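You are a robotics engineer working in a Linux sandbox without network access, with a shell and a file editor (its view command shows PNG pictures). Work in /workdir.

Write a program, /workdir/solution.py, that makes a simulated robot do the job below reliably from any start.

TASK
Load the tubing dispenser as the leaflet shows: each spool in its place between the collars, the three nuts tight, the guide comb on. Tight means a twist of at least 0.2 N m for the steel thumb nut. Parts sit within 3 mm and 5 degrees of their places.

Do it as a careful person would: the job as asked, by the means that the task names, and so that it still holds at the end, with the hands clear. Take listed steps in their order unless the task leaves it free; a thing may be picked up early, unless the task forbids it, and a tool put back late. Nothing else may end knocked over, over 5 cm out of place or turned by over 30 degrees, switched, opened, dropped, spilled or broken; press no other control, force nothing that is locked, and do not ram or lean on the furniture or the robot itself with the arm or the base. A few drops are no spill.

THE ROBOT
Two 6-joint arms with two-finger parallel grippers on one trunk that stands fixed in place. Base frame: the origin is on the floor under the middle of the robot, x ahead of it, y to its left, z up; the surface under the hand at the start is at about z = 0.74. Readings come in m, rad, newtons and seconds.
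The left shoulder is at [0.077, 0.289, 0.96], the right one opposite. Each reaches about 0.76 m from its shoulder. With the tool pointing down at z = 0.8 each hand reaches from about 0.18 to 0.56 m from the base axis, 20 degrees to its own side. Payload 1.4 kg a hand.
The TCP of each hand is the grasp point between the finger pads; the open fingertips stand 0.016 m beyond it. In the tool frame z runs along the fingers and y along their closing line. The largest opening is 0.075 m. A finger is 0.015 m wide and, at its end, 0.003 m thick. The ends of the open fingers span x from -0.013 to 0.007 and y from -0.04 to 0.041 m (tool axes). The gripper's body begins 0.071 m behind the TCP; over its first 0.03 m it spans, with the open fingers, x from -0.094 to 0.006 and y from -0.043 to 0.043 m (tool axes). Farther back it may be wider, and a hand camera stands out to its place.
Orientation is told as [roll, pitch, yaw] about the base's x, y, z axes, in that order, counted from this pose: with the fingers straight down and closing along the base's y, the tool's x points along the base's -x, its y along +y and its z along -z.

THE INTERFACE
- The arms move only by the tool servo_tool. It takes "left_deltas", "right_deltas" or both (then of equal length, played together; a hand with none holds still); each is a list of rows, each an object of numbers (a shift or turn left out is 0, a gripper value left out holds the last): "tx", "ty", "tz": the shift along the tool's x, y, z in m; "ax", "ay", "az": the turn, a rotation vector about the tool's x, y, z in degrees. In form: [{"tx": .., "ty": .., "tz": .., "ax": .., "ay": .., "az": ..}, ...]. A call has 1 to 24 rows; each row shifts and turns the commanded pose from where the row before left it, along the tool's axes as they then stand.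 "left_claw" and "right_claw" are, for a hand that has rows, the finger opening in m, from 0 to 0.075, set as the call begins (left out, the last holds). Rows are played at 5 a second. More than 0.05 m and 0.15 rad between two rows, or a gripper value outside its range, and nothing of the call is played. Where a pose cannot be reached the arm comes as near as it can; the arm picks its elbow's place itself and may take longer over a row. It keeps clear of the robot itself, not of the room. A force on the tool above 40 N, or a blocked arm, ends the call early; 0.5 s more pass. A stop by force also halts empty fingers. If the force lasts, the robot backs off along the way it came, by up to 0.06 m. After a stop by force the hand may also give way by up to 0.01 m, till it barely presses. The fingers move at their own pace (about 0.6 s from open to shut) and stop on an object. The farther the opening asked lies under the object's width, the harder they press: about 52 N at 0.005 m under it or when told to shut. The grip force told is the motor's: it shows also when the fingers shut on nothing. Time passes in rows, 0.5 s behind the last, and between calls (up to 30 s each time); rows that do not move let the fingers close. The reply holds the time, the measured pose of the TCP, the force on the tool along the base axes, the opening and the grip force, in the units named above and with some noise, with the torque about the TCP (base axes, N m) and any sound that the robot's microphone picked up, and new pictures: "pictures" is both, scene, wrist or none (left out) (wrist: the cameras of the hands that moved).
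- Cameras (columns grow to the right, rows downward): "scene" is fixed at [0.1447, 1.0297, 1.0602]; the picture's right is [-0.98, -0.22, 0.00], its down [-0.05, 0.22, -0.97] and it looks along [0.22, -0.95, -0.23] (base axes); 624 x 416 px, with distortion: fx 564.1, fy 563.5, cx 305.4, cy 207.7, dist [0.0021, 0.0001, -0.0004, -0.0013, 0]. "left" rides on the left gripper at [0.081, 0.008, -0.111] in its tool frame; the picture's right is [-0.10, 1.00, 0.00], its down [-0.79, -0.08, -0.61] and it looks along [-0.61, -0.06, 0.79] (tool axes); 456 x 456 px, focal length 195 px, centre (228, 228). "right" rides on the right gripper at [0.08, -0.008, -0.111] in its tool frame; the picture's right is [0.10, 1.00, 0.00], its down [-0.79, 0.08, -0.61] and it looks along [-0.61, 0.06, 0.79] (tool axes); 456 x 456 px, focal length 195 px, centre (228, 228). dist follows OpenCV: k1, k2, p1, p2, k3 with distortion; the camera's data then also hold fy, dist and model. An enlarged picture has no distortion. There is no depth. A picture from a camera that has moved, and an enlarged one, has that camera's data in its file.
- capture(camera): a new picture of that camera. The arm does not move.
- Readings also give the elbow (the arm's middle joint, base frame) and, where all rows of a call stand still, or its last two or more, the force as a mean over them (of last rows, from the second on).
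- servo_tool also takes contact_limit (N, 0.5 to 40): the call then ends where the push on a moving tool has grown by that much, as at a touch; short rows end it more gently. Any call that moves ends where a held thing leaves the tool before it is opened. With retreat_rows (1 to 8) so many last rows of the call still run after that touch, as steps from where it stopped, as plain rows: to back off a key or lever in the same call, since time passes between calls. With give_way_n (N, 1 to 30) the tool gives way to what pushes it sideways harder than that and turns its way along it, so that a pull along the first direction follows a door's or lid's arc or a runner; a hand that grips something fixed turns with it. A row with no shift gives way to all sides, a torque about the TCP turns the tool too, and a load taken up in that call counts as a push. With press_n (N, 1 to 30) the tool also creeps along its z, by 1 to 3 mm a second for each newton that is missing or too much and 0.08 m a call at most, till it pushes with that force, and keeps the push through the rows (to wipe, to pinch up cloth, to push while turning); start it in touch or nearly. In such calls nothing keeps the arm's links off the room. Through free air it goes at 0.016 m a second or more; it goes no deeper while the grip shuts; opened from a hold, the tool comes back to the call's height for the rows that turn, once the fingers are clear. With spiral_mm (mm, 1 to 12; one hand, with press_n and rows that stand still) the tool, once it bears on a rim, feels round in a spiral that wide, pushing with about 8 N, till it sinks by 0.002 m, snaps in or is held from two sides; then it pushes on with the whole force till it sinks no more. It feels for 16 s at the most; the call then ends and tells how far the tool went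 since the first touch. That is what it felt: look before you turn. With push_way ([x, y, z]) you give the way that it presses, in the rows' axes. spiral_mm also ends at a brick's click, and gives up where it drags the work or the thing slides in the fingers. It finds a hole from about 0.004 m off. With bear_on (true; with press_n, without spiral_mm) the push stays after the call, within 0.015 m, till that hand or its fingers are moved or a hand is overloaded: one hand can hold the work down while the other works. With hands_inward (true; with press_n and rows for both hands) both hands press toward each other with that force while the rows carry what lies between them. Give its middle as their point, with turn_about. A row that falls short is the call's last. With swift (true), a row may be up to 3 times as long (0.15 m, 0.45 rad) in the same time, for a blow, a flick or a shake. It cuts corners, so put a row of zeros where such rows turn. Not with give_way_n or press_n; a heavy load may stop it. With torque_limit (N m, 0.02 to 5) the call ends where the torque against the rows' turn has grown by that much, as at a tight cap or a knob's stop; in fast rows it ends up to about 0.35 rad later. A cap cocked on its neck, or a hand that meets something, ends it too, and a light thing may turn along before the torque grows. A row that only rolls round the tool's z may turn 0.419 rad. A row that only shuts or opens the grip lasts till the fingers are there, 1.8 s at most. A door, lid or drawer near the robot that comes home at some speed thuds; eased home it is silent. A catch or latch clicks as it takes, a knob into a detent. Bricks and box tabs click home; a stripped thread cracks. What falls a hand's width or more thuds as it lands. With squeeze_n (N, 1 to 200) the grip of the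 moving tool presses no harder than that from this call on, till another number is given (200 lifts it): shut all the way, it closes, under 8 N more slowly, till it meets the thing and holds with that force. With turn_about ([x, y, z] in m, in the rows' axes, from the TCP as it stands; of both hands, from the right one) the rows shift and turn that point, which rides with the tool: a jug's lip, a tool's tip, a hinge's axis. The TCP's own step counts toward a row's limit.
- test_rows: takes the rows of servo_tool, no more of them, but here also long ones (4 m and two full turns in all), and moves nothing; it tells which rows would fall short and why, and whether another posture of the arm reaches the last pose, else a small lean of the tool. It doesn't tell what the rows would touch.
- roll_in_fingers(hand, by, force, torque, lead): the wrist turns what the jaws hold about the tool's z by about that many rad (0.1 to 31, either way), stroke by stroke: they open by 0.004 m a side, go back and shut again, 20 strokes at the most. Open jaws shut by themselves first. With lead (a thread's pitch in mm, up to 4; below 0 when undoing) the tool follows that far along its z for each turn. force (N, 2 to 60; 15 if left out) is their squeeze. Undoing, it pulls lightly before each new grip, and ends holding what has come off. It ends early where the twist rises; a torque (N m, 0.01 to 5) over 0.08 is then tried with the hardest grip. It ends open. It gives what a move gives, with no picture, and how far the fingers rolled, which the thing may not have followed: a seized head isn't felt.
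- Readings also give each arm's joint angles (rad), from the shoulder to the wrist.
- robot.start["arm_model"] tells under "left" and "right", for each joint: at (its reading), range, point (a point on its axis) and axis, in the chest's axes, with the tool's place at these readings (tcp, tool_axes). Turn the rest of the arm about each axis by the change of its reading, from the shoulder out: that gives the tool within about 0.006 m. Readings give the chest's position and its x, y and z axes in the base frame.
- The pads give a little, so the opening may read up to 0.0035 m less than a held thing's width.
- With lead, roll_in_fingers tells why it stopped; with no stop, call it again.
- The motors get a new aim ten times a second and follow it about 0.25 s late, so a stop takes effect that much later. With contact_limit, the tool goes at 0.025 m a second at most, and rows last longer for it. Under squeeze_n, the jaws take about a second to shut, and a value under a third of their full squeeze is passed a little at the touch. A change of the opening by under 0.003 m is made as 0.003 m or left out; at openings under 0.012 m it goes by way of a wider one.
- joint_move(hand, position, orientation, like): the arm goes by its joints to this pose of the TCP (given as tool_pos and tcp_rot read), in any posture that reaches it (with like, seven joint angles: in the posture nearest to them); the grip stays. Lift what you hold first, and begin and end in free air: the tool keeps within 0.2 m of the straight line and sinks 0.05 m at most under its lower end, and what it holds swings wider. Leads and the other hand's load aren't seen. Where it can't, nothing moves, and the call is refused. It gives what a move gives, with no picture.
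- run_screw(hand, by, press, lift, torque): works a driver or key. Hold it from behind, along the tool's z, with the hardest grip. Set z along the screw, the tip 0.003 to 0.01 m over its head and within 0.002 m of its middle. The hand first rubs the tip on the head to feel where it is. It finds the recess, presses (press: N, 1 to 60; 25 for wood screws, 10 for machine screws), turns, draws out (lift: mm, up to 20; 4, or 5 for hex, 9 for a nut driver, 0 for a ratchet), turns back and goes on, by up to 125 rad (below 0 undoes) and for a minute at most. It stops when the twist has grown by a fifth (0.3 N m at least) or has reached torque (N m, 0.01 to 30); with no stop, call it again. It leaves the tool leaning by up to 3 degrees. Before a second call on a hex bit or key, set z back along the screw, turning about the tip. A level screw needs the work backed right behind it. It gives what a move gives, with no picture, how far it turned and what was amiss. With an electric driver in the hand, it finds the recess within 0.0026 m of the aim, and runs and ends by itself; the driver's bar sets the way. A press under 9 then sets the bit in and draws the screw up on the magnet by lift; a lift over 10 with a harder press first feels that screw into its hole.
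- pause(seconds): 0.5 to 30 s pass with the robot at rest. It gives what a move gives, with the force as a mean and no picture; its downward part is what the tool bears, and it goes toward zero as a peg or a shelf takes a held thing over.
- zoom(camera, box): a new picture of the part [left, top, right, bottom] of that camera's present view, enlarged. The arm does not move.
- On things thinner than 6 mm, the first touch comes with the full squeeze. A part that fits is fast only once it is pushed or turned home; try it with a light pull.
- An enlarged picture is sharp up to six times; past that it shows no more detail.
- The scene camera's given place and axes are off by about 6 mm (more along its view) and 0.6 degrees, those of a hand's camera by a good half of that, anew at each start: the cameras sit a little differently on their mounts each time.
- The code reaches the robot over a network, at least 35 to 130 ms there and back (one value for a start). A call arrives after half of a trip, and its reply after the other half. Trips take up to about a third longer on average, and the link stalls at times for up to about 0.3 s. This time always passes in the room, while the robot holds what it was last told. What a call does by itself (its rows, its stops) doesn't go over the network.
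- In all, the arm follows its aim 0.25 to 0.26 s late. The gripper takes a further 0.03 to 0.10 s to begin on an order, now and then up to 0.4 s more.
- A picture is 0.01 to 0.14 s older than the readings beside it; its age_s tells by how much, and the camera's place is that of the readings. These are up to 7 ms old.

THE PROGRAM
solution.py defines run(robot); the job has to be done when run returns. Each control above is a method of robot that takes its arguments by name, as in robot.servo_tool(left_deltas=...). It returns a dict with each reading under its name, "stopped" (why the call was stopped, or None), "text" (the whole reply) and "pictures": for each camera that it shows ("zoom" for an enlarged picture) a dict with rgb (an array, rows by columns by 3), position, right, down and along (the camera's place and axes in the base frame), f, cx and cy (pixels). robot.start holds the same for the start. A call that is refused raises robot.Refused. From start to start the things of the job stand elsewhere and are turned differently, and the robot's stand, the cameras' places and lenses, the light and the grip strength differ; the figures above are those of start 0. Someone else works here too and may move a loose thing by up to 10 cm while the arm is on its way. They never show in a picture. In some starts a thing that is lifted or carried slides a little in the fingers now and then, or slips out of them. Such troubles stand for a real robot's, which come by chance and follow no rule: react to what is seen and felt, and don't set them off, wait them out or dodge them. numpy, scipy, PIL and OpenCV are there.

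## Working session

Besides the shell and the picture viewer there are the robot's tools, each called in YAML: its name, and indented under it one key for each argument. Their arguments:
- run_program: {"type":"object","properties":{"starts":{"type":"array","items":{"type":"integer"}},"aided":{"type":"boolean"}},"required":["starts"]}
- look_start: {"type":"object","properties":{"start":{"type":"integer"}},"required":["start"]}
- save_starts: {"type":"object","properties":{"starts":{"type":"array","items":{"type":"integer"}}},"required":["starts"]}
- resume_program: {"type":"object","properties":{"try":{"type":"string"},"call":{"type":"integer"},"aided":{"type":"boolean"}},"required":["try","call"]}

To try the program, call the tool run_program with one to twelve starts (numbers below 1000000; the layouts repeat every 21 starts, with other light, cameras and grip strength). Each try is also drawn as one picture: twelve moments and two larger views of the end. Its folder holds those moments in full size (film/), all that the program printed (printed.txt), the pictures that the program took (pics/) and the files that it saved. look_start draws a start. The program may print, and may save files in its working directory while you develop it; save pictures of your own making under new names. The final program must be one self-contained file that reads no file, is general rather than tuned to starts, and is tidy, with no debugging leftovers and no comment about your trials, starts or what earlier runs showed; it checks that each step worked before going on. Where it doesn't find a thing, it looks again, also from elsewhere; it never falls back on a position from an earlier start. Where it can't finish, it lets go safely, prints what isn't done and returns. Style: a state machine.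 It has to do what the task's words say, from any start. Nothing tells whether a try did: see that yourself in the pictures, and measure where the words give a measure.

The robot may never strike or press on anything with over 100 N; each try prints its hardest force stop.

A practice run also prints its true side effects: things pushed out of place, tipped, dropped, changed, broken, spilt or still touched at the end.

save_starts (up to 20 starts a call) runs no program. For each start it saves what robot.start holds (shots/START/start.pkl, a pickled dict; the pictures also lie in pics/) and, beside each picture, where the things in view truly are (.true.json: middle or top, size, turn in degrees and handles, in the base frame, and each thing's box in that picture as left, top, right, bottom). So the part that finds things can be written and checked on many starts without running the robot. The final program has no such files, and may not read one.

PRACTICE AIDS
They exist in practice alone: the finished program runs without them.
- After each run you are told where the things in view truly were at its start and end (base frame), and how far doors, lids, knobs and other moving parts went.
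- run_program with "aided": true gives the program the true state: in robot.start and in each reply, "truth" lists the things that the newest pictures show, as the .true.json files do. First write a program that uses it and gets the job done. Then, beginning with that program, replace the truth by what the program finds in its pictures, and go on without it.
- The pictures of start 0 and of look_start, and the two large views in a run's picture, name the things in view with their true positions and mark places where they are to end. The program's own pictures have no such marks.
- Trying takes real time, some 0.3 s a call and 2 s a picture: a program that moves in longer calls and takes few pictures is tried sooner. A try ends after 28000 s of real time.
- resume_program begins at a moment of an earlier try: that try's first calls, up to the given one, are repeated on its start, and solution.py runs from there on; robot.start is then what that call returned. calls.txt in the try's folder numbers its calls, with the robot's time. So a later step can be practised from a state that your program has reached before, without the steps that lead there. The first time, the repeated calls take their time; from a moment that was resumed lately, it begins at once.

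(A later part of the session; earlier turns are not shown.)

run_program:
  starts: [135,138,139,140,141,142,143,144,145,146,147]

```text
start 135: the program ran to its end; ended at 1718 s after 864 calls; force stops 0; side effects: none; picture: runs/056_start135/film.png
truly, at the start (base frame, m): brass foot collar middle [0.498, -0.128, 0.75], turned -109.0 degrees; brass foot collar middle [0.478, -0.187, 0.75], turned -109.0 degrees; brass foot collar middle [0.459, -0.246, 0.75], turned -109.0 degrees; black tubing spool middle [0.485, 0.445, 0.762], turned -29.0 degrees; red tubing spool middle [0.384, 0.371, 0.762], turned 171.0 degrees; blue tubing spool middle [0.572, 0.431, 0.762], turned 11.0 degrees; black spacer middle [0.557, -0.148, 0.753], turned -109.0 degrees; black spacer middle [0.537, -0.207, 0.753], turned -109.0 degrees; black spacer middle [0.517, -0.266, 0.753], turned -109.0 degrees; yellow tubing spool middle [0.558, 0.344, 0.762], turned -109.0 degrees; green tubing spool middle [0.398, 0.458, 0.762], turned -69.0 degrees; orange tubing spool middle [0.471, 0.358, 0.762], turned -149.0 degrees; white brake collar middle [0.616, -0.168, 0.75], turned -109.0 degrees; white brake collar middle [0.596, -0.227, 0.75], turned -109.0 degrees; white brake collar middle [0.576, -0.285, 0.75], turned -109.0 degrees; top bar middle [0.422, 0.113, 0.746], turned -95.0 degrees
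truly, at the end (base frame, m): brass foot collar middle [0.538, 0.12, 0.758], turned -86.0 degrees; brass foot collar middle [0.538, 0.208, 0.758], turned -70.0 degrees; black tubing spool middle [0.539, 0.208, 0.782], turned -57.0 degrees; red tubing spool middle [0.539, 0.121, 0.782], turned 137.0 degrees; blue tubing spool middle [0.539, 0.032, 0.782], turned -38.0 degrees; black spacer middle [0.539, 0.208, 0.809], turned -78.0 degrees; black spacer middle [0.539, 0.12, 0.809], turned -76.0 degrees; black spacer middle [0.538, 0.033, 0.809], turned -78.0 degrees; yellow tubing spool middle [0.538, 0.208, 0.836], turned -125.0 degrees; green tubing spool middle [0.539, 0.12, 0.836], turned -116.0 degrees; orange tubing spool middle [0.539, 0.032, 0.836], turned 173.0 degrees; white brake collar middle [0.539, 0.032, 0.86], turned -87.0 degrees; white brake collar middle [0.539, 0.208, 0.86], turned -33.0 degrees; white brake collar middle [0.538, 0.12, 0.86], turned -69.0 degrees; top bar middle [0.538, 0.12, 0.873], turned -90.0 degrees; tube guide comb middle [0.489, 0.12, 0.767], turned -90.0 degrees
Trouble in run_down, with 19 parts on: the left arm was stopped in row 23 (left hand): the held thing left the tool; the commanded pose is now the measured one.
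The dispenser is loaded.

start 138: the program ran to its end; ended at 1486 s after 715 calls; force stops 0; side effects: none; picture: runs/056_start138/film.png
truly, at the start (base frame, m): brass foot collar middle [0.457, -0.225, 0.75], turned -70.0 degrees; brass foot collar middle [0.478, -0.283, 0.75], turned -70.0 degrees; brass foot collar middle [0.499, -0.341, 0.75], turned -70.0 degrees; black tubing spool middle [0.442, 0.377, 0.762], turned -17.0 degrees; red tubing spool middle [0.359, 0.284, 0.762], turned -177.0 degrees; blue tubing spool middle [0.53, 0.382, 0.762], turned 23.0 degrees; black spacer middle [0.515, -0.204, 0.753], turned -70.0 degrees; black spacer middle [0.536, -0.262, 0.753], turned -70.0 degrees; black spacer middle [0.557, -0.32, 0.753], turned -70.0 degrees; yellow tubing spool middle [0.535, 0.295, 0.762], turned -97.0 degrees; green tubing spool middle [0.354, 0.372, 0.762], turned -57.0 degrees; orange tubing spool middle [0.447, 0.289, 0.762], turned -137.0 degrees; white brake collar middle [0.574, -0.183, 0.75], turned -70.0 degrees; white brake collar middle [0.595, -0.241, 0.75], turned -70.0 degrees; white brake collar middle [0.615, -0.299, 0.75], turned -70.0 degrees; top bar middle [0.346, 0.059, 0.746], turned -88.0 degrees
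truly, at the end (base frame, m): brass foot collar middle [0.484, 0.158, 0.758], turned -42.0 degrees; brass foot collar middle [0.486, 0.07, 0.758], turned -28.0 degrees; brass foot collar middle [0.488, -0.018, 0.758], turned -33.0 degrees; black tubing spool middle [0.485, 0.157, 0.782], turned -46.0 degrees; red tubing spool middle [0.486, 0.069, 0.782], turned 159.0 degrees; blue tubing spool middle [0.488, -0.018, 0.782], turned -23.0 degrees; black spacer middle [0.485, 0.158, 0.809], turned -33.0 degrees; black spacer middle [0.486, 0.07, 0.809], turned -29.0 degrees; black spacer middle [0.488, -0.018, 0.809], turned -33.0 degrees; yellow tubing spool middle [0.485, 0.157, 0.836], turned -115.0 degrees; green tubing spool middle [0.486, 0.07, 0.836], turned -98.0 degrees; orange tubing spool middle [0.487, -0.019, 0.836], turned -171.0 degrees; white brake collar middle [0.484, 0.158, 0.86], turned -34.0 degrees; white brake collar middle [0.486, 0.07, 0.86], turned -34.0 degrees; white brake collar middle [0.487, -0.018, 0.86], turned -33.0 degrees; top bar middle [0.486, 0.07, 0.873], turned -89.0 degrees
The dispenser is loaded.

start 139: the program ran to its end; ended at 1542 s after 714 calls; force stops 0; side effects: none; picture: runs/056_start139/film.png
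truly, at the start (base frame, m): brass foot collar middle [0.398, -0.138, 0.75], turned -103.0 degrees; brass foot collar middle [0.384, -0.198, 0.75], turned -103.0 degrees; brass foot collar middle [0.371, -0.259, 0.75], turned -103.0 degrees; black tubing spool middle [0.463, 0.379, 0.762], turned -25.0 degrees; red tubing spool middle [0.368, 0.299, 0.762], turned 175.0 degrees; blue tubing spool middle [0.551, 0.372, 0.762], turned 15.0 degrees; black spacer middle [0.459, -0.151, 0.753], turned -103.0 degrees; black spacer middle [0.445, -0.212, 0.753], turned -103.0 degrees; black spacer middle [0.431, -0.272, 0.753], turned -103.0 degrees; yellow tubing spool middle [0.543, 0.284, 0.762], turned -105.0 degrees; green tubing spool middle [0.376, 0.387, 0.762], turned -65.0 degrees; orange tubing spool middle [0.456, 0.292, 0.762], turned -145.0 degrees; white brake collar middle [0.519, -0.165, 0.75], turned -103.0 degrees; white brake collar middle [0.505, -0.226, 0.75], turned -103.0 degrees; white brake collar middle [0.492, -0.286, 0.75], turned -103.0 degrees; top bar middle [0.372, 0.067, 0.746], turned -88.0 degrees
truly, at the end (base frame, m): brass foot collar middle [0.488, 0.158, 0.758], turned -68.0 degrees; brass foot collar middle [0.49, -0.018, 0.758], turned -79.0 degrees; brass foot collar middle [0.489, 0.07, 0.758], turned -70.0 degrees; black tubing spool middle [0.489, 0.158, 0.782], turned -54.0 degrees; red tubing spool middle [0.489, 0.071, 0.782], turned 147.0 degrees; blue tubing spool middle [0.49, -0.017, 0.782], turned -29.0 degrees; black spacer middle [0.488, 0.159, 0.809], turned -72.0 degrees; black spacer middle [0.49, -0.017, 0.809], turned -81.0 degrees; black spacer middle [0.489, 0.07, 0.809], turned -67.0 degrees; yellow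 tubing spool middle [0.488, 0.158, 0.836], turned -121.0 degrees; green tubing spool middle [0.489, 0.071, 0.836], turned -108.0 degrees; orange tubing spool middle [0.49, -0.017, 0.836], turned -180.0 degrees; white brake collar middle [0.489, -0.018, 0.86], turned -81.0 degrees; white brake collar middle [0.489, 0.07, 0.86], turned -70.0 degrees; white brake collar middle [0.489, 0.158, 0.86], turned -58.0 degrees; top bar middle [0.489, 0.071, 0.873], turned -90.0 degrees
Trouble in run_down, with 19 parts on: the left arm was stopped in row 23 (left hand): the held thing left the tool; the commanded pose is now the measured one.
The dispenser is loaded.

start 140: the program ran to its end; ended at 1398 s after 666 calls; force stops 0; side effects: none; picture: runs/056_start140/film.png
truly, at the start (base frame, m): brass foot collar middle [0.504, -0.204, 0.75], turned -88.0 degrees; brass foot collar middle [0.506, -0.266, 0.75], turned -88.0 degrees; brass foot collar middle [0.508, -0.328, 0.75], turned -88.0 degrees; black tubing spool middle [0.501, 0.416, 0.762], turned -16.0 degrees; red tubing spool middle [0.419, 0.322, 0.762], turned -176.0 degrees; blue tubing spool middle [0.588, 0.422, 0.762], turned 24.0 degrees; black spacer middle [0.566, -0.202, 0.753], turned -88.0 degrees; black spacer middle [0.568, -0.264, 0.753], turned -88.0 degrees; black spacer middle [0.57, -0.326, 0.753], turned -88.0 degrees; yellow tubing spool middle [0.594, 0.334, 0.762], turned -96.0 degrees; green tubing spool middle [0.413, 0.41, 0.762], turned -56.0 degrees; orange tubing spool middle [0.506, 0.328, 0.762], turned -136.0 degrees; white brake collar middle [0.628, -0.2, 0.75], turned -88.0 degrees; white brake collar middle [0.63, -0.262, 0.75], turned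 -88.0 degrees; white brake collar middle [0.632, -0.324, 0.75], turned -88.0 degrees; top bar middle [0.416, 0.111, 0.746], turned 92.0 degrees
truly, at the end (base frame, m): brass foot collar middle [0.539, 0.158, 0.758], turned -55.0 degrees; brass foot collar middle [0.54, -0.017, 0.758], turned -62.0 degrees; brass foot collar middle [0.54, 0.07, 0.758], turned -46.0 degrees; black tubing spool middle [0.54, 0.158, 0.782], turned -48.0 degrees; red tubing spool middle [0.54, 0.07, 0.782], turned 154.0 degrees; blue tubing spool middle [0.54, -0.018, 0.782], turned -23.0 degrees; black spacer middle [0.541, 0.07, 0.809], turned -61.0 degrees; black spacer middle [0.54, -0.017, 0.809], turned -61.0 degrees; black spacer middle [0.54, 0.158, 0.809], turned -41.0 degrees; yellow tubing spool middle [0.54, 0.158, 0.836], turned -117.0 degrees; green tubing spool middle [0.541, 0.07, 0.836], turned -100.0 degrees; orange tubing spool middle [0.54, -0.018, 0.836], turned -174.0 degrees; white brake collar middle [0.541, 0.07, 0.86], turned -60.0 degrees; white brake collar middle [0.54, -0.018, 0.86], turned -61.0 degrees; white brake collar middle [0.54, 0.158, 0.86], turned -40.0 degrees; top bar middle [0.54, 0.071, 0.873], turned 90.0 degrees
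The dispenser is loaded.

start 141: the program ran to its end; ended at 1614 s after 741 calls; force stops 0; side effects: none; picture: runs/056_start141/film.png
truly, at the start (base frame, m): brass foot collar middle [0.342, -0.181, 0.75], turned -73.0 degrees; brass foot collar middle [0.36, -0.24, 0.75], turned -73.0 degrees; brass foot collar middle [0.378, -0.299, 0.75], turned -73.0 degrees; black tubing spool middle [0.332, 0.462, 0.762], turned -9.0 degrees; red tubing spool middle [0.262, 0.359, 0.762], turned -169.0 degrees; blue tubing spool middle [0.418, 0.478, 0.762], turned 31.0 degrees; black spacer middle [0.401, -0.163, 0.753], turned -73.0 degrees; black spacer middle [0.419, -0.222, 0.753], turned -73.0 degrees; black spacer middle [0.437, -0.281, 0.753], turned -73.0 degrees; yellow tubing spool middle [0.435, 0.391, 0.762], turned -89.0 degrees; green tubing spool middle [0.245, 0.445, 0.762], turned -49.0 degrees; orange tubing spool middle [0.348, 0.375, 0.762], turned -129.0 degrees; white brake collar middle [0.46, -0.145, 0.75], turned -73.0 degrees; white brake collar middle [0.479, -0.204, 0.75], turned -73.0 degrees; white brake collar middle [0.497, -0.263, 0.75], turned -73.0 degrees; top bar middle [0.263, 0.073, 0.746], turned 82.0 degrees
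truly, at the end (base frame, m): brass foot collar middle [0.389, 0.208, 0.758], turned -35.0 degrees; brass foot collar middle [0.39, 0.12, 0.758], turned -32.0 degrees; black tubing spool middle [0.389, 0.208, 0.782], turned -55.0 degrees; red tubing spool middle [0.389, 0.12, 0.782], turned 89.0 degrees; blue tubing spool middle [0.389, 0.031, 0.782], turned -25.0 degrees; black spacer middle [0.389, 0.207, 0.809], turned -34.0 degrees; black spacer middle [0.389, 0.12, 0.809], turned -33.0 degrees; black spacer middle [0.389, 0.032, 0.809], turned -30.0 degrees; yellow tubing spool middle [0.389, 0.208, 0.836], turned -119.0 degrees; green tubing spool middle [0.39, 0.12, 0.836], turned -145.0 degrees; orange tubing spool middle [0.39, 0.031, 0.836], turned 178.0 degrees; white brake collar middle [0.389, 0.208, 0.86], turned -40.0 degrees; white brake collar middle [0.389, 0.12, 0.86], turned -33.0 degrees; white brake collar middle [0.39, 0.032, 0.86], turned -31.0 degrees; top bar middle [0.389, 0.119, 0.873], turned 90.0 degrees; tube guide comb middle [0.339, 0.12, 0.767], turned 90.0 degrees
Trouble in approach, with 6 parts on: the spacer is not where it was.
Trouble in run_down, with 19 parts on: the left arm was stopped in row 23 (left hand): the held thing left the tool; the commanded pose is now the measured one.
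Trouble in run_down, with 19 parts on: the left arm was stopped in row 18 (left hand): the held thing left the tool; the commanded pose is now the measured one.
Trouble in run_down, with 19 parts on: the left arm was stopped in row 24 (left hand): the held thing left the tool; the commanded pose is now the measured one.
The dispenser is loaded.

start 142: the program ran to its end; ended at 1536 s after 696 calls; force stops 0; side effects: none; picture: runs/056_start142/film.png
truly, at the start (base frame, m): brass foot collar middle [0.437, -0.273, 0.75], turned -64.0 degrees; brass foot collar middle [0.464, -0.329, 0.75], turned -64.0 degrees; brass foot collar middle [0.491, -0.384, 0.75], turned -64.0 degrees; black tubing spool middle [0.577, 0.39, 0.762], turned -13.0 degrees; red tubing spool middle [0.5, 0.292, 0.762], turned -173.0 degrees; blue tubing spool middle [0.664, 0.4, 0.762], turned 27.0 degrees; black spacer middle [0.492, -0.246, 0.753], turned -64.0 degrees; black spacer middle [0.52, -0.301, 0.753], turned -64.0 degrees; black spacer middle [0.547, -0.357, 0.753], turned -64.0 degrees; yellow tubing spool middle [0.675, 0.313, 0.762], turned -93.0 degrees; green tubing spool middle [0.49, 0.38, 0.762], turned -53.0 degrees; orange tubing spool middle [0.587, 0.303, 0.762], turned -133.0 degrees; white brake collar middle [0.548, -0.219, 0.75], turned -64.0 degrees; white brake collar middle [0.575, -0.274, 0.75], turned -64.0 degrees; white brake collar middle [0.602, -0.33, 0.75], turned -64.0 degrees; top bar middle [0.47, 0.024, 0.746], turned -96.0 degrees
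truly, at the end (base frame, m): brass foot collar middle [0.591, 0.108, 0.758], turned -29.0 degrees; brass foot collar middle [0.591, 0.02, 0.758], turned -37.0 degrees; black tubing spool middle [0.592, 0.108, 0.782], turned -43.0 degrees; red tubing spool middle [0.591, 0.021, 0.782], turned 159.0 degrees; blue tubing spool middle [0.591, -0.068, 0.782], turned 3.0 degrees; black spacer middle [0.592, 0.108, 0.809], turned -33.0 degrees; black spacer middle [0.591, 0.02, 0.809], turned -34.0 degrees; black spacer middle [0.59, -0.068, 0.809], turned -35.0 degrees; yellow tubing spool middle [0.592, 0.108, 0.836], turned -116.0 degrees; green tubing spool middle [0.591, 0.02, 0.836], turned -93.0 degrees; orange tubing spool middle [0.59, -0.068, 0.836], turned -169.0 degrees; white brake collar middle [0.592, 0.108, 0.86], turned -28.0 degrees; white brake collar middle [0.591, 0.021, 0.86], turned -37.0 degrees; white brake collar middle [0.59, -0.068, 0.86], turned -38.0 degrees; top bar middle [0.59, 0.02, 0.873], turned -91.0 degrees; tube guide comb middle [0.541, 0.021, 0.767], turned -91.0 degrees
Trouble in insert, with 0 parts on: the left hand does not get to its goal.
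The dispenser is loaded.

start 143: the program ran to its end; ended at 1283 s after 854 calls; force stops 0; side effects: none; picture: runs/056_start143/film.png
truly, at the start (base frame, m): brass foot collar middle [0.439, -0.273, 0.75], turned -77.0 degrees; brass foot collar middle [0.453, -0.334, 0.75], turned -77.0 degrees; brass foot collar middle [0.467, -0.394, 0.75], turned -77.0 degrees; black tubing spool middle [0.428, 0.374, 0.762], turned -11.0 degrees; red tubing spool middle [0.354, 0.273, 0.762], turned -171.0 degrees; blue tubing spool middle [0.515, 0.387, 0.762], turned 29.0 degrees; black spacer middle [0.5, -0.26, 0.753], turned -77.0 degrees; black spacer middle [0.514, -0.32, 0.753], turned -77.0 degrees; black spacer middle [0.527, -0.381, 0.753], turned -77.0 degrees; yellow tubing spool middle [0.528, 0.3, 0.762], turned -91.0 degrees; green tubing spool middle [0.341, 0.36, 0.762], turned -51.0 degrees; orange tubing spool middle [0.441, 0.287, 0.762], turned -131.0 degrees; white brake collar middle [0.56, -0.246, 0.75], turned -77.0 degrees; white brake collar middle [0.574, -0.307, 0.75], turned -77.0 degrees; white brake collar middle [0.588, -0.367, 0.75], turned -77.0 degrees; top bar middle [0.36, 0.073, 0.746], turned -96.0 degrees
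truly, at the end (base frame, m): brass foot collar middle [0.484, 0.109, 0.758], turned -36.0 degrees; brass foot collar middle [0.487, 0.02, 0.758], turned -29.0 degrees; brass foot collar middle [0.489, -0.068, 0.758], turned -37.0 degrees; black tubing spool middle [0.485, 0.108, 0.782], turned -44.0 degrees; red tubing spool middle [0.487, 0.02, 0.782], turned 163.0 degrees; blue tubing spool middle [0.489, -0.068, 0.782], turned -22.0 degrees; black spacer middle [0.485, 0.108, 0.809], turned -37.0 degrees; black spacer middle [0.487, 0.021, 0.809], turned -36.0 degrees; black spacer middle [0.489, -0.067, 0.809], turned -38.0 degrees; yellow tubing spool middle [0.485, 0.108, 0.836], turned -113.0 degrees; green tubing spool middle [0.487, 0.02, 0.836], turned -93.0 degrees; orange tubing spool middle [0.489, -0.068, 0.836], turned -168.0 degrees; white brake collar middle [0.485, 0.108, 0.86], turned -39.0 degrees; white brake collar middle [0.487, 0.02, 0.86], turned -37.0 degrees; white brake collar middle [0.49, -0.068, 0.86], turned -39.0 degrees; top bar middle [0.487, 0.02, 0.873], turned -89.0 degrees
Trouble in carry, with 15 parts on: the left arm was stopped in row 6 (left hand): the held thing left the tool; the commanded pose is now the measured one.
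Trouble in carry, with 18 parts on: the right arm was stopped in row 10 (right hand): the held thing left the tool; the commanded pose is now the measured one.
Trouble in approach, with 18 parts on: the left hand does not get to its goal.
Trouble in choose, with 18 parts on: no nut is to be found.
Trouble in choose, with 18 parts on: no nut is to be found.
Trouble in pick, with 18 parts on: the fingers did not get the nut.
Trouble in pick, with 18 parts on: the fingers did not get the nut.
Trouble in pick, with 18 parts on: the fingers did not get the nut.
Trouble in pick, with 18 parts on: the fingers did not get the nut.
Not done. Not in place: nut, comb. Nuts not tight: 3.

start 144: the program ran to its end; ended at 1697 s after 828 calls; force stops 0; side effects: none; picture: runs/056_start144/film.png
truly, at the start (base frame, m): brass foot collar middle [0.393, -0.199, 0.75], turned -96.0 degrees; brass foot collar middle [0.386, -0.261, 0.75], turned -96.0 degrees; brass foot collar middle [0.379, -0.322, 0.75], turned -96.0 degrees; black tubing spool middle [0.529, 0.399, 0.762], turned -41.0 degrees; red tubing spool middle [0.415, 0.347, 0.762], turned 159.0 degrees; blue tubing spool middle [0.611, 0.368, 0.762], turned -1.0 degrees; black spacer middle [0.454, -0.206, 0.753], turned -96.0 degrees; black spacer middle [0.448, -0.267, 0.753], turned -96.0 degrees; black spacer middle [0.441, -0.329, 0.753], turned -96.0 degrees; yellow tubing spool middle [0.58, 0.285, 0.762], turned -121.0 degrees; green tubing spool middle [0.446, 0.43, 0.762], turned -81.0 degrees; orange tubing spool middle [0.497, 0.316, 0.762], turned -161.0 degrees; white brake collar middle [0.516, -0.212, 0.75], turned -96.0 degrees; white brake collar middle [0.509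, -0.274, 0.75], turned -96.0 degrees; white brake collar middle [0.502, -0.336, 0.75], turned -96.0 degrees; top bar middle [0.431, -0.002, 0.746], turned -95.0 degrees
truly, at the end (base frame, m): brass foot collar middle [0.53, 0.108, 0.758], turned -59.0 degrees; brass foot collar middle [0.533, 0.021, 0.758], turned -56.0 degrees; black tubing spool middle [0.53, 0.108, 0.782], turned -72.0 degrees; red tubing spool middle [0.533, 0.02, 0.782], turned 122.0 degrees; blue tubing spool middle [0.537, -0.068, 0.782], turned -32.0 degrees; black spacer middle [0.529, 0.108, 0.809], turned -63.0 degrees; black spacer middle [0.537, -0.067, 0.809], turned -73.0 degrees; black spacer middle [0.533, 0.021, 0.809], turned -56.0 degrees; yellow tubing spool middle [0.53, 0.108, 0.836], turned -138.0 degrees; green tubing spool middle [0.533, 0.02, 0.836], turned -127.0 degrees; orange tubing spool middle [0.537, -0.067, 0.836], turned 162.0 degrees; white brake collar middle [0.538, -0.067, 0.86], turned -79.0 degrees; white brake collar middle [0.533, 0.02, 0.86], turned -65.0 degrees; white brake collar middle [0.53, 0.108, 0.86], turned -49.0 degrees; top bar middle [0.533, 0.02, 0.873], turned -87.0 degrees; tube guide comb middle [0.484, 0.018, 0.767], turned -87.0 degrees
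Trouble in choose, with 10 parts on: no green spool is to be found.
Trouble in insert, with 16 parts on: the right hand does not get to its goal.
The dispenser is loaded.

start 145: the program ran to its end; ended at 1446 s after 652 calls; force stops 0; side effects: none; picture: runs/056_start145/film.png
truly, at the start (base frame, m): brass foot collar middle [0.442, -0.069, 0.75], turned -84.0 degrees; brass foot collar middle [0.449, -0.131, 0.75], turned -84.0 degrees; brass foot collar middle [0.456, -0.192, 0.75], turned -84.0 degrees; black tubing spool middle [0.489, 0.547, 0.762], turned -34.0 degrees; red tubing spool middle [0.382, 0.483, 0.762], turned 166.0 degrees; blue tubing spool middle [0.574, 0.526, 0.762], turned 6.0 degrees; black spacer middle [0.504, -0.062, 0.753], turned -84.0 degrees; black spacer middle [0.51, -0.124, 0.753], turned -84.0 degrees; black spacer middle [0.517, -0.186, 0.753], turned -84.0 degrees; yellow tubing spool middle [0.552, 0.44, 0.762], turned -114.0 degrees; green tubing spool middle [0.403, 0.569, 0.762], turned -74.0 degrees; orange tubing spool middle [0.467, 0.462, 0.762], turned -154.0 degrees; white brake collar middle [0.565, -0.056, 0.75], turned -84.0 degrees; white brake collar middle [0.572, -0.117, 0.75], turned -84.0 degrees; white brake collar middle [0.579, -0.179, 0.75], turned -84.0 degrees; top bar middle [0.373, 0.242, 0.746], turned -100.0 degrees
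truly, at the end (base frame, m): brass foot collar middle [0.49, 0.17, 0.758], turned -57.0 degrees; brass foot collar middle [0.49, 0.258, 0.758], turned -41.0 degrees; black tubing spool middle [0.49, 0.258, 0.782], turned -69.0 degrees; red tubing spool middle [0.491, 0.17, 0.782], turned 119.0 degrees; blue tubing spool middle [0.491, 0.083, 0.782], turned -44.0 degrees; black spacer middle [0.49, 0.258, 0.809], turned -50.0 degrees; black spacer middle [0.49, 0.17, 0.809], turned -57.0 degrees; black spacer middle [0.49, 0.082, 0.809], turned -54.0 degrees; yellow tubing spool middle [0.49, 0.258, 0.836], turned -141.0 degrees; green tubing spool middle [0.491, 0.17, 0.836], turned -127.0 degrees; orange tubing spool middle [0.491, 0.083, 0.836], turned 158.0 degrees; white brake collar middle [0.49, 0.259, 0.86], turned -54.0 degrees; white brake collar middle [0.49, 0.17, 0.86], turned -62.0 degrees; white brake collar middle [0.49, 0.082, 0.86], turned -55.0 degrees; top bar middle [0.49, 0.17, 0.873], turned -90.0 degrees; tube guide comb middle [0.44, 0.17, 0.767], turned -90.0 degrees
The dispenser is loaded.

start 146: the program ran to its end; ended at 1493 s after 679 calls; force stops 0; side effects: none; picture: runs/056_start146/film.png
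truly, at the start (base frame, m): brass foot collar middle [0.331, -0.306, 0.75], turned -84.0 degrees; brass foot collar middle [0.337, -0.367, 0.75], turned -84.0 degrees; brass foot collar middle [0.343, -0.429, 0.75], turned -84.0 degrees; black tubing spool middle [0.451, 0.333, 0.762], turned -39.0 degrees; red tubing spool middle [0.339, 0.279, 0.762], turned 161.0 degrees; blue tubing spool middle [0.534, 0.304, 0.762], turned 1.0 degrees; black spacer middle [0.393, -0.3, 0.753], turned -84.0 degrees; black spacer middle [0.399, -0.361, 0.753], turned -84.0 degrees; black spacer middle [0.405, -0.423, 0.753], turned -84.0 degrees; yellow tubing spool middle [0.506, 0.221, 0.762], turned -119.0 degrees; green tubing spool middle [0.368, 0.362, 0.762], turned -79.0 degrees; orange tubing spool middle [0.422, 0.25, 0.762], turned -159.0 degrees; white brake collar middle [0.455, -0.293, 0.75], turned -84.0 degrees; white brake collar middle [0.461, -0.355, 0.75], turned -84.0 degrees; white brake collar middle [0.467, -0.417, 0.75], turned -84.0 degrees; top bar middle [0.379, -0.004, 0.746], turned -83.0 degrees
truly, at the end (base frame, m): brass foot collar middle [0.489, -0.118, 0.758], turned -60.0 degrees; brass foot collar middle [0.489, -0.03, 0.758], turned -35.0 degrees; brass foot collar middle [0.49, 0.058, 0.758], turned -29.0 degrees; black tubing spool middle [0.49, 0.058, 0.782], turned -74.0 degrees; red tubing spool middle [0.489, -0.03, 0.782], turned 127.0 degrees; blue tubing spool middle [0.489, -0.118, 0.782], turned -53.0 degrees; black spacer middle [0.489, -0.03, 0.809], turned -52.0 degrees; black spacer middle [0.489, -0.118, 0.809], turned -48.0 degrees; black spacer middle [0.489, 0.058, 0.809], turned -26.0 degrees; yellow tubing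 spool middle [0.49, 0.058, 0.836], turned -139.0 degrees; green tubing spool middle [0.489, -0.03, 0.836], turned -129.0 degrees; orange tubing spool middle [0.489, -0.118, 0.836], turned 165.0 degrees; white brake collar middle [0.489, 0.058, 0.86], turned -46.0 degrees; white brake collar middle [0.489, -0.118, 0.86], turned -35.0 degrees; white brake collar middle [0.489, -0.03, 0.86], turned -36.0 degrees; top bar middle [0.489, -0.03, 0.873], turned -90.0 degrees
Trouble in approach, with 5 parts on: the spool is not where it was.
Trouble in run_down, with 19 parts on: the right arm was stopped in row 17 (right hand): the held thing left the tool; the commanded pose is now the measured one.
The dispenser is loaded.

start 147: the program ran to its end; ended at 1484 s after 667 calls; force stops 0; side effects: none; picture: runs/056_start147/film.png
truly, at the start (base frame, m): brass foot collar middle [0.287, -0.171, 0.75], turned -86.0 degrees; brass foot collar middle [0.291, -0.232, 0.75], turned -86.0 degrees; brass foot collar middle [0.295, -0.294, 0.75], turned -86.0 degrees; black tubing spool middle [0.357, 0.417, 0.762], turned -23.0 degrees; red tubing spool middle [0.265, 0.333, 0.762], turned 177.0 degrees; blue tubing spool middle [0.445, 0.413, 0.762], turned 17.0 degrees; black spacer middle [0.349, -0.166, 0.753], turned -86.0 degrees; black spacer middle [0.353, -0.228, 0.753], turned -86.0 degrees; black spacer middle [0.357, -0.29, 0.753], turned -86.0 degrees; yellow tubing spool middle [0.441, 0.325, 0.762], turned -103.0 degrees; green tubing spool middle [0.269, 0.421, 0.762], turned -63.0 degrees; orange tubing spool middle [0.353, 0.329, 0.762], turned -143.0 degrees; white brake collar middle [0.41, -0.162, 0.75], turned -86.0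 degrees; white brake collar middle [0.415, -0.224, 0.75], turned -86.0 degrees; white brake collar middle [0.419, -0.286, 0.75], turned -86.0 degrees; top bar middle [0.276, 0.112, 0.746], turned 95.0 degrees
truly, at the end (base frame, m): brass foot collar middle [0.389, 0.158, 0.758], turned -45.0 degrees; brass foot collar middle [0.39, 0.07, 0.758], turned -55.0 degrees; brass foot collar middle [0.39, -0.018, 0.758], turned -48.0 degrees; black tubing spool middle [0.389, 0.158, 0.782], turned -68.0 degrees; red tubing spool middle [0.389, 0.07, 0.782], turned 82.0 degrees; blue tubing spool middle [0.39, -0.018, 0.782], turned -44.0 degrees; black spacer middle [0.389, 0.158, 0.809], turned -50.0 degrees; black spacer middle [0.39, 0.071, 0.809], turned -53.0 degrees; black spacer middle [0.39, -0.018, 0.809], turned -47.0 degrees; yellow tubing spool middle [0.389, 0.158, 0.836], turned -130.0 degrees; green tubing spool middle [0.389, 0.07, 0.836], turned -169.0 degrees; orange tubing spool middle [0.39, -0.018, 0.836], turned 166.0 degrees; white brake collar middle [0.389, 0.158, 0.86], turned -56.0 degrees; white brake collar middle [0.389, 0.07, 0.86], turned -53.0 degrees; white brake collar middle [0.39, -0.018, 0.86], turned -48.0 degrees; top bar middle [0.39, 0.07, 0.873], turned 90.0 degrees
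Trouble in run_down, with 19 parts on: the left arm was stopped in row 18 (left hand): the held thing left the tool; the commanded pose is now the measured one.
The dispenser is loaded.
```

```bash
cd /workdir && cmp solution.py tmp/final_056.py && cmp solution.py runs/056_start147/solution.py && echo delivered-is-tested && python3 - <<'E'
import glob,cv2,numpy as np,os
ims=[]
for s in [135]+list(range(138,148)):
    d='runs/056_start%d'%s
    f=sorted(glob.glob(d+'/film/*.png'))[-1]; im=cv2.imread(f)
    hsv=cv2.cvtColor(im,cv2.COLOR_BGR2HSV)
    m=((hsv[...,0]>100)&(hsv[...,0]<115)&(hsv[...,1]>90)&(hsv[...,2]>60)).astype(np.float32); m[:190]=0; m[320:]=0; m[:,:215]=0; m[:,440:]=0
    y,x=np.unravel_index(cv2.boxFilter(m,-1,(70,40)).argmax(),m.shape)
    c=cv2.resize(im[y-85:y+45,x-70:x+80],None,fx=2.6,fy=2.6,interpolation=cv2.INTER_CUBIC)
    cv2.putText(c,str(s),(5,25),0,0.9,(0,0,255),2); ims.append(c)
ims.append(np.zeros_like(ims[0]))
cv2.imwrite('tmp/ends056.png',np.vstack([np.hstack(ims[i:i+4]) for i in (0,4,8)]))
E
```

```text
delivered-is-tested
```

View /workdir/tmp/ends056.png

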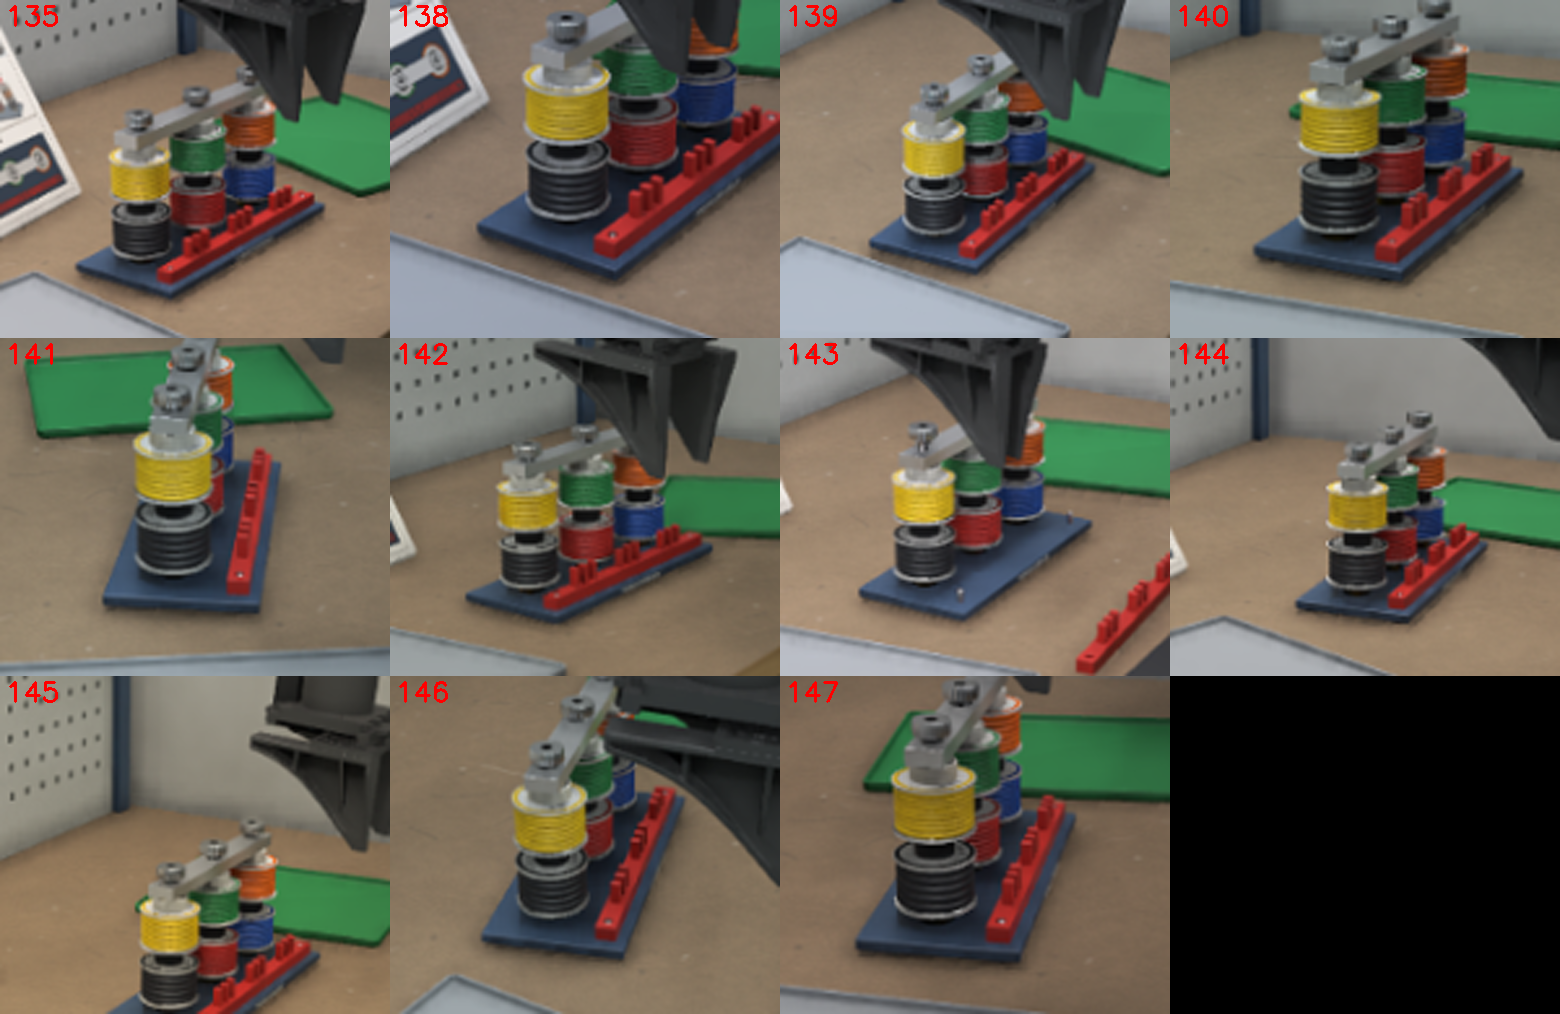

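View /workdir/runs/056_start143/film.png

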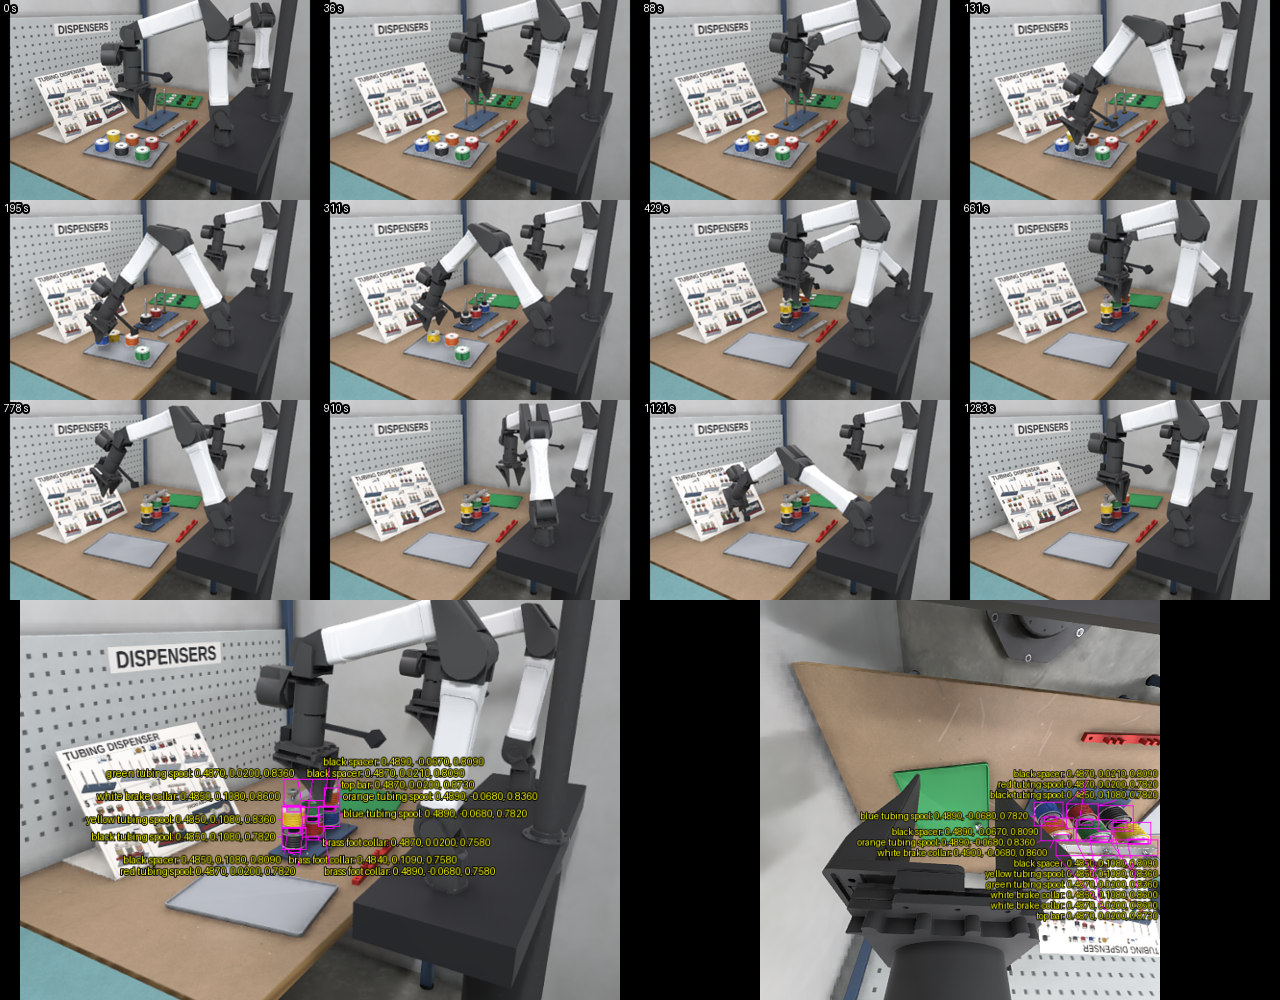

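```bash
cd /workdir && python3 - <<'E'
import glob,cv2,numpy as np,os
fs=sorted(glob.glob('runs/056_start143/pics/*.png'),key=lambda f:int(os.path.basename(f).split('_')[0]))
sel=fs[-66::6][:11]+[sorted(glob.glob('runs/056_start143/film/*.png'))[-1]]
ims=[]
for f in sel:
    im=cv2.resize(cv2.imread(f),(330,330)); cv2.putText(im,os.path.basename(f)[:-4],(5,20),0,0.6,(0,0,255),2); ims.append(im)
cv2.imwrite('tmp/m143.png',np.vstack([np.hstack(ims[i:i+4]) for i in (0,4,8)]))
E
cmp solution.py tmp/final_056.py && echo unchanged
```

```text
unchanged
```

View /workdir/tmp/m143.png

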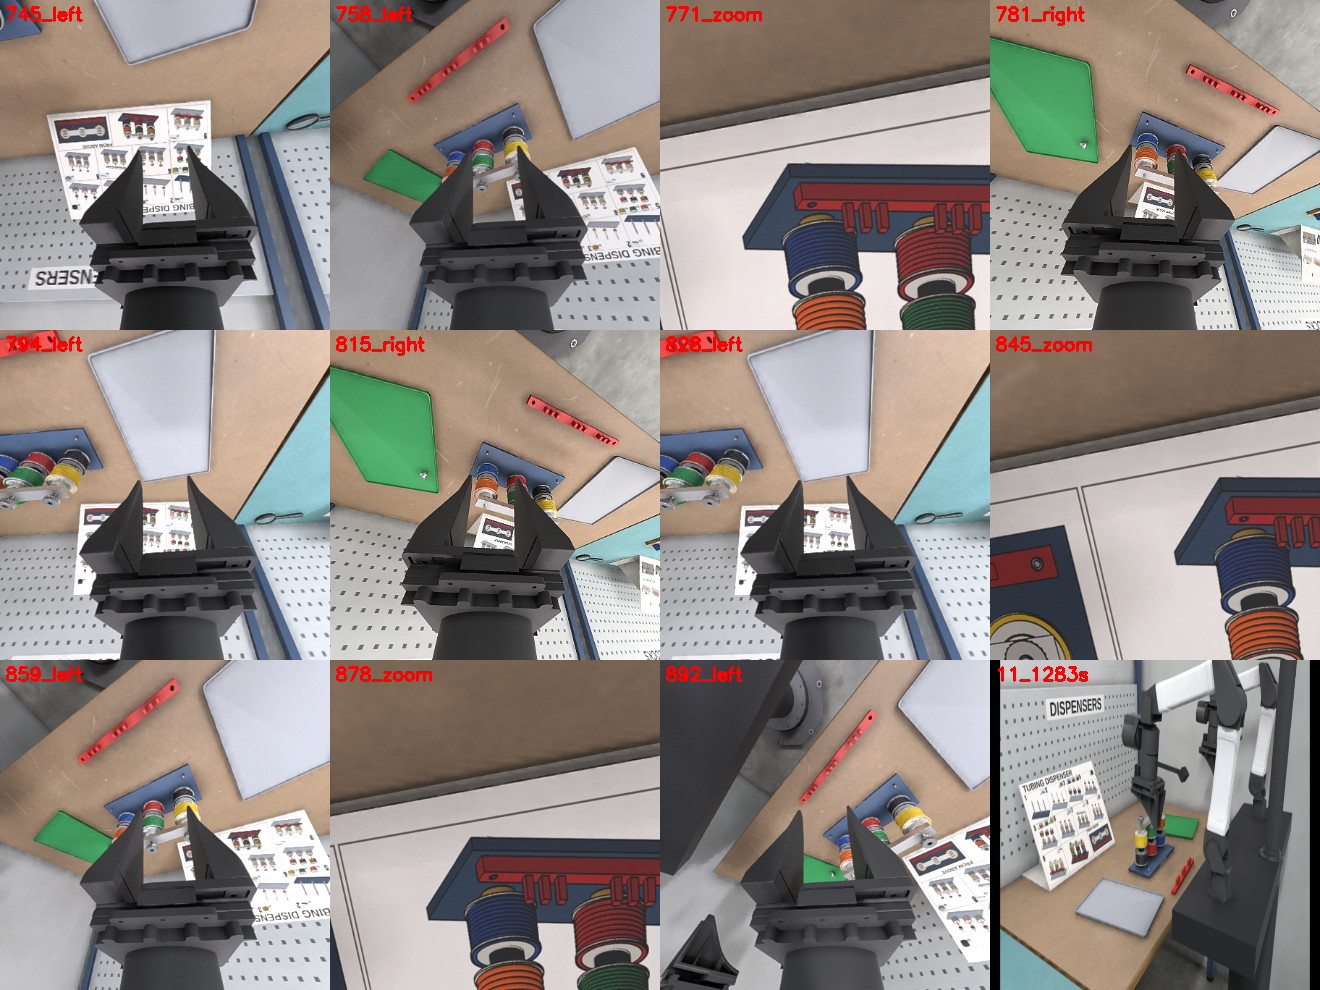

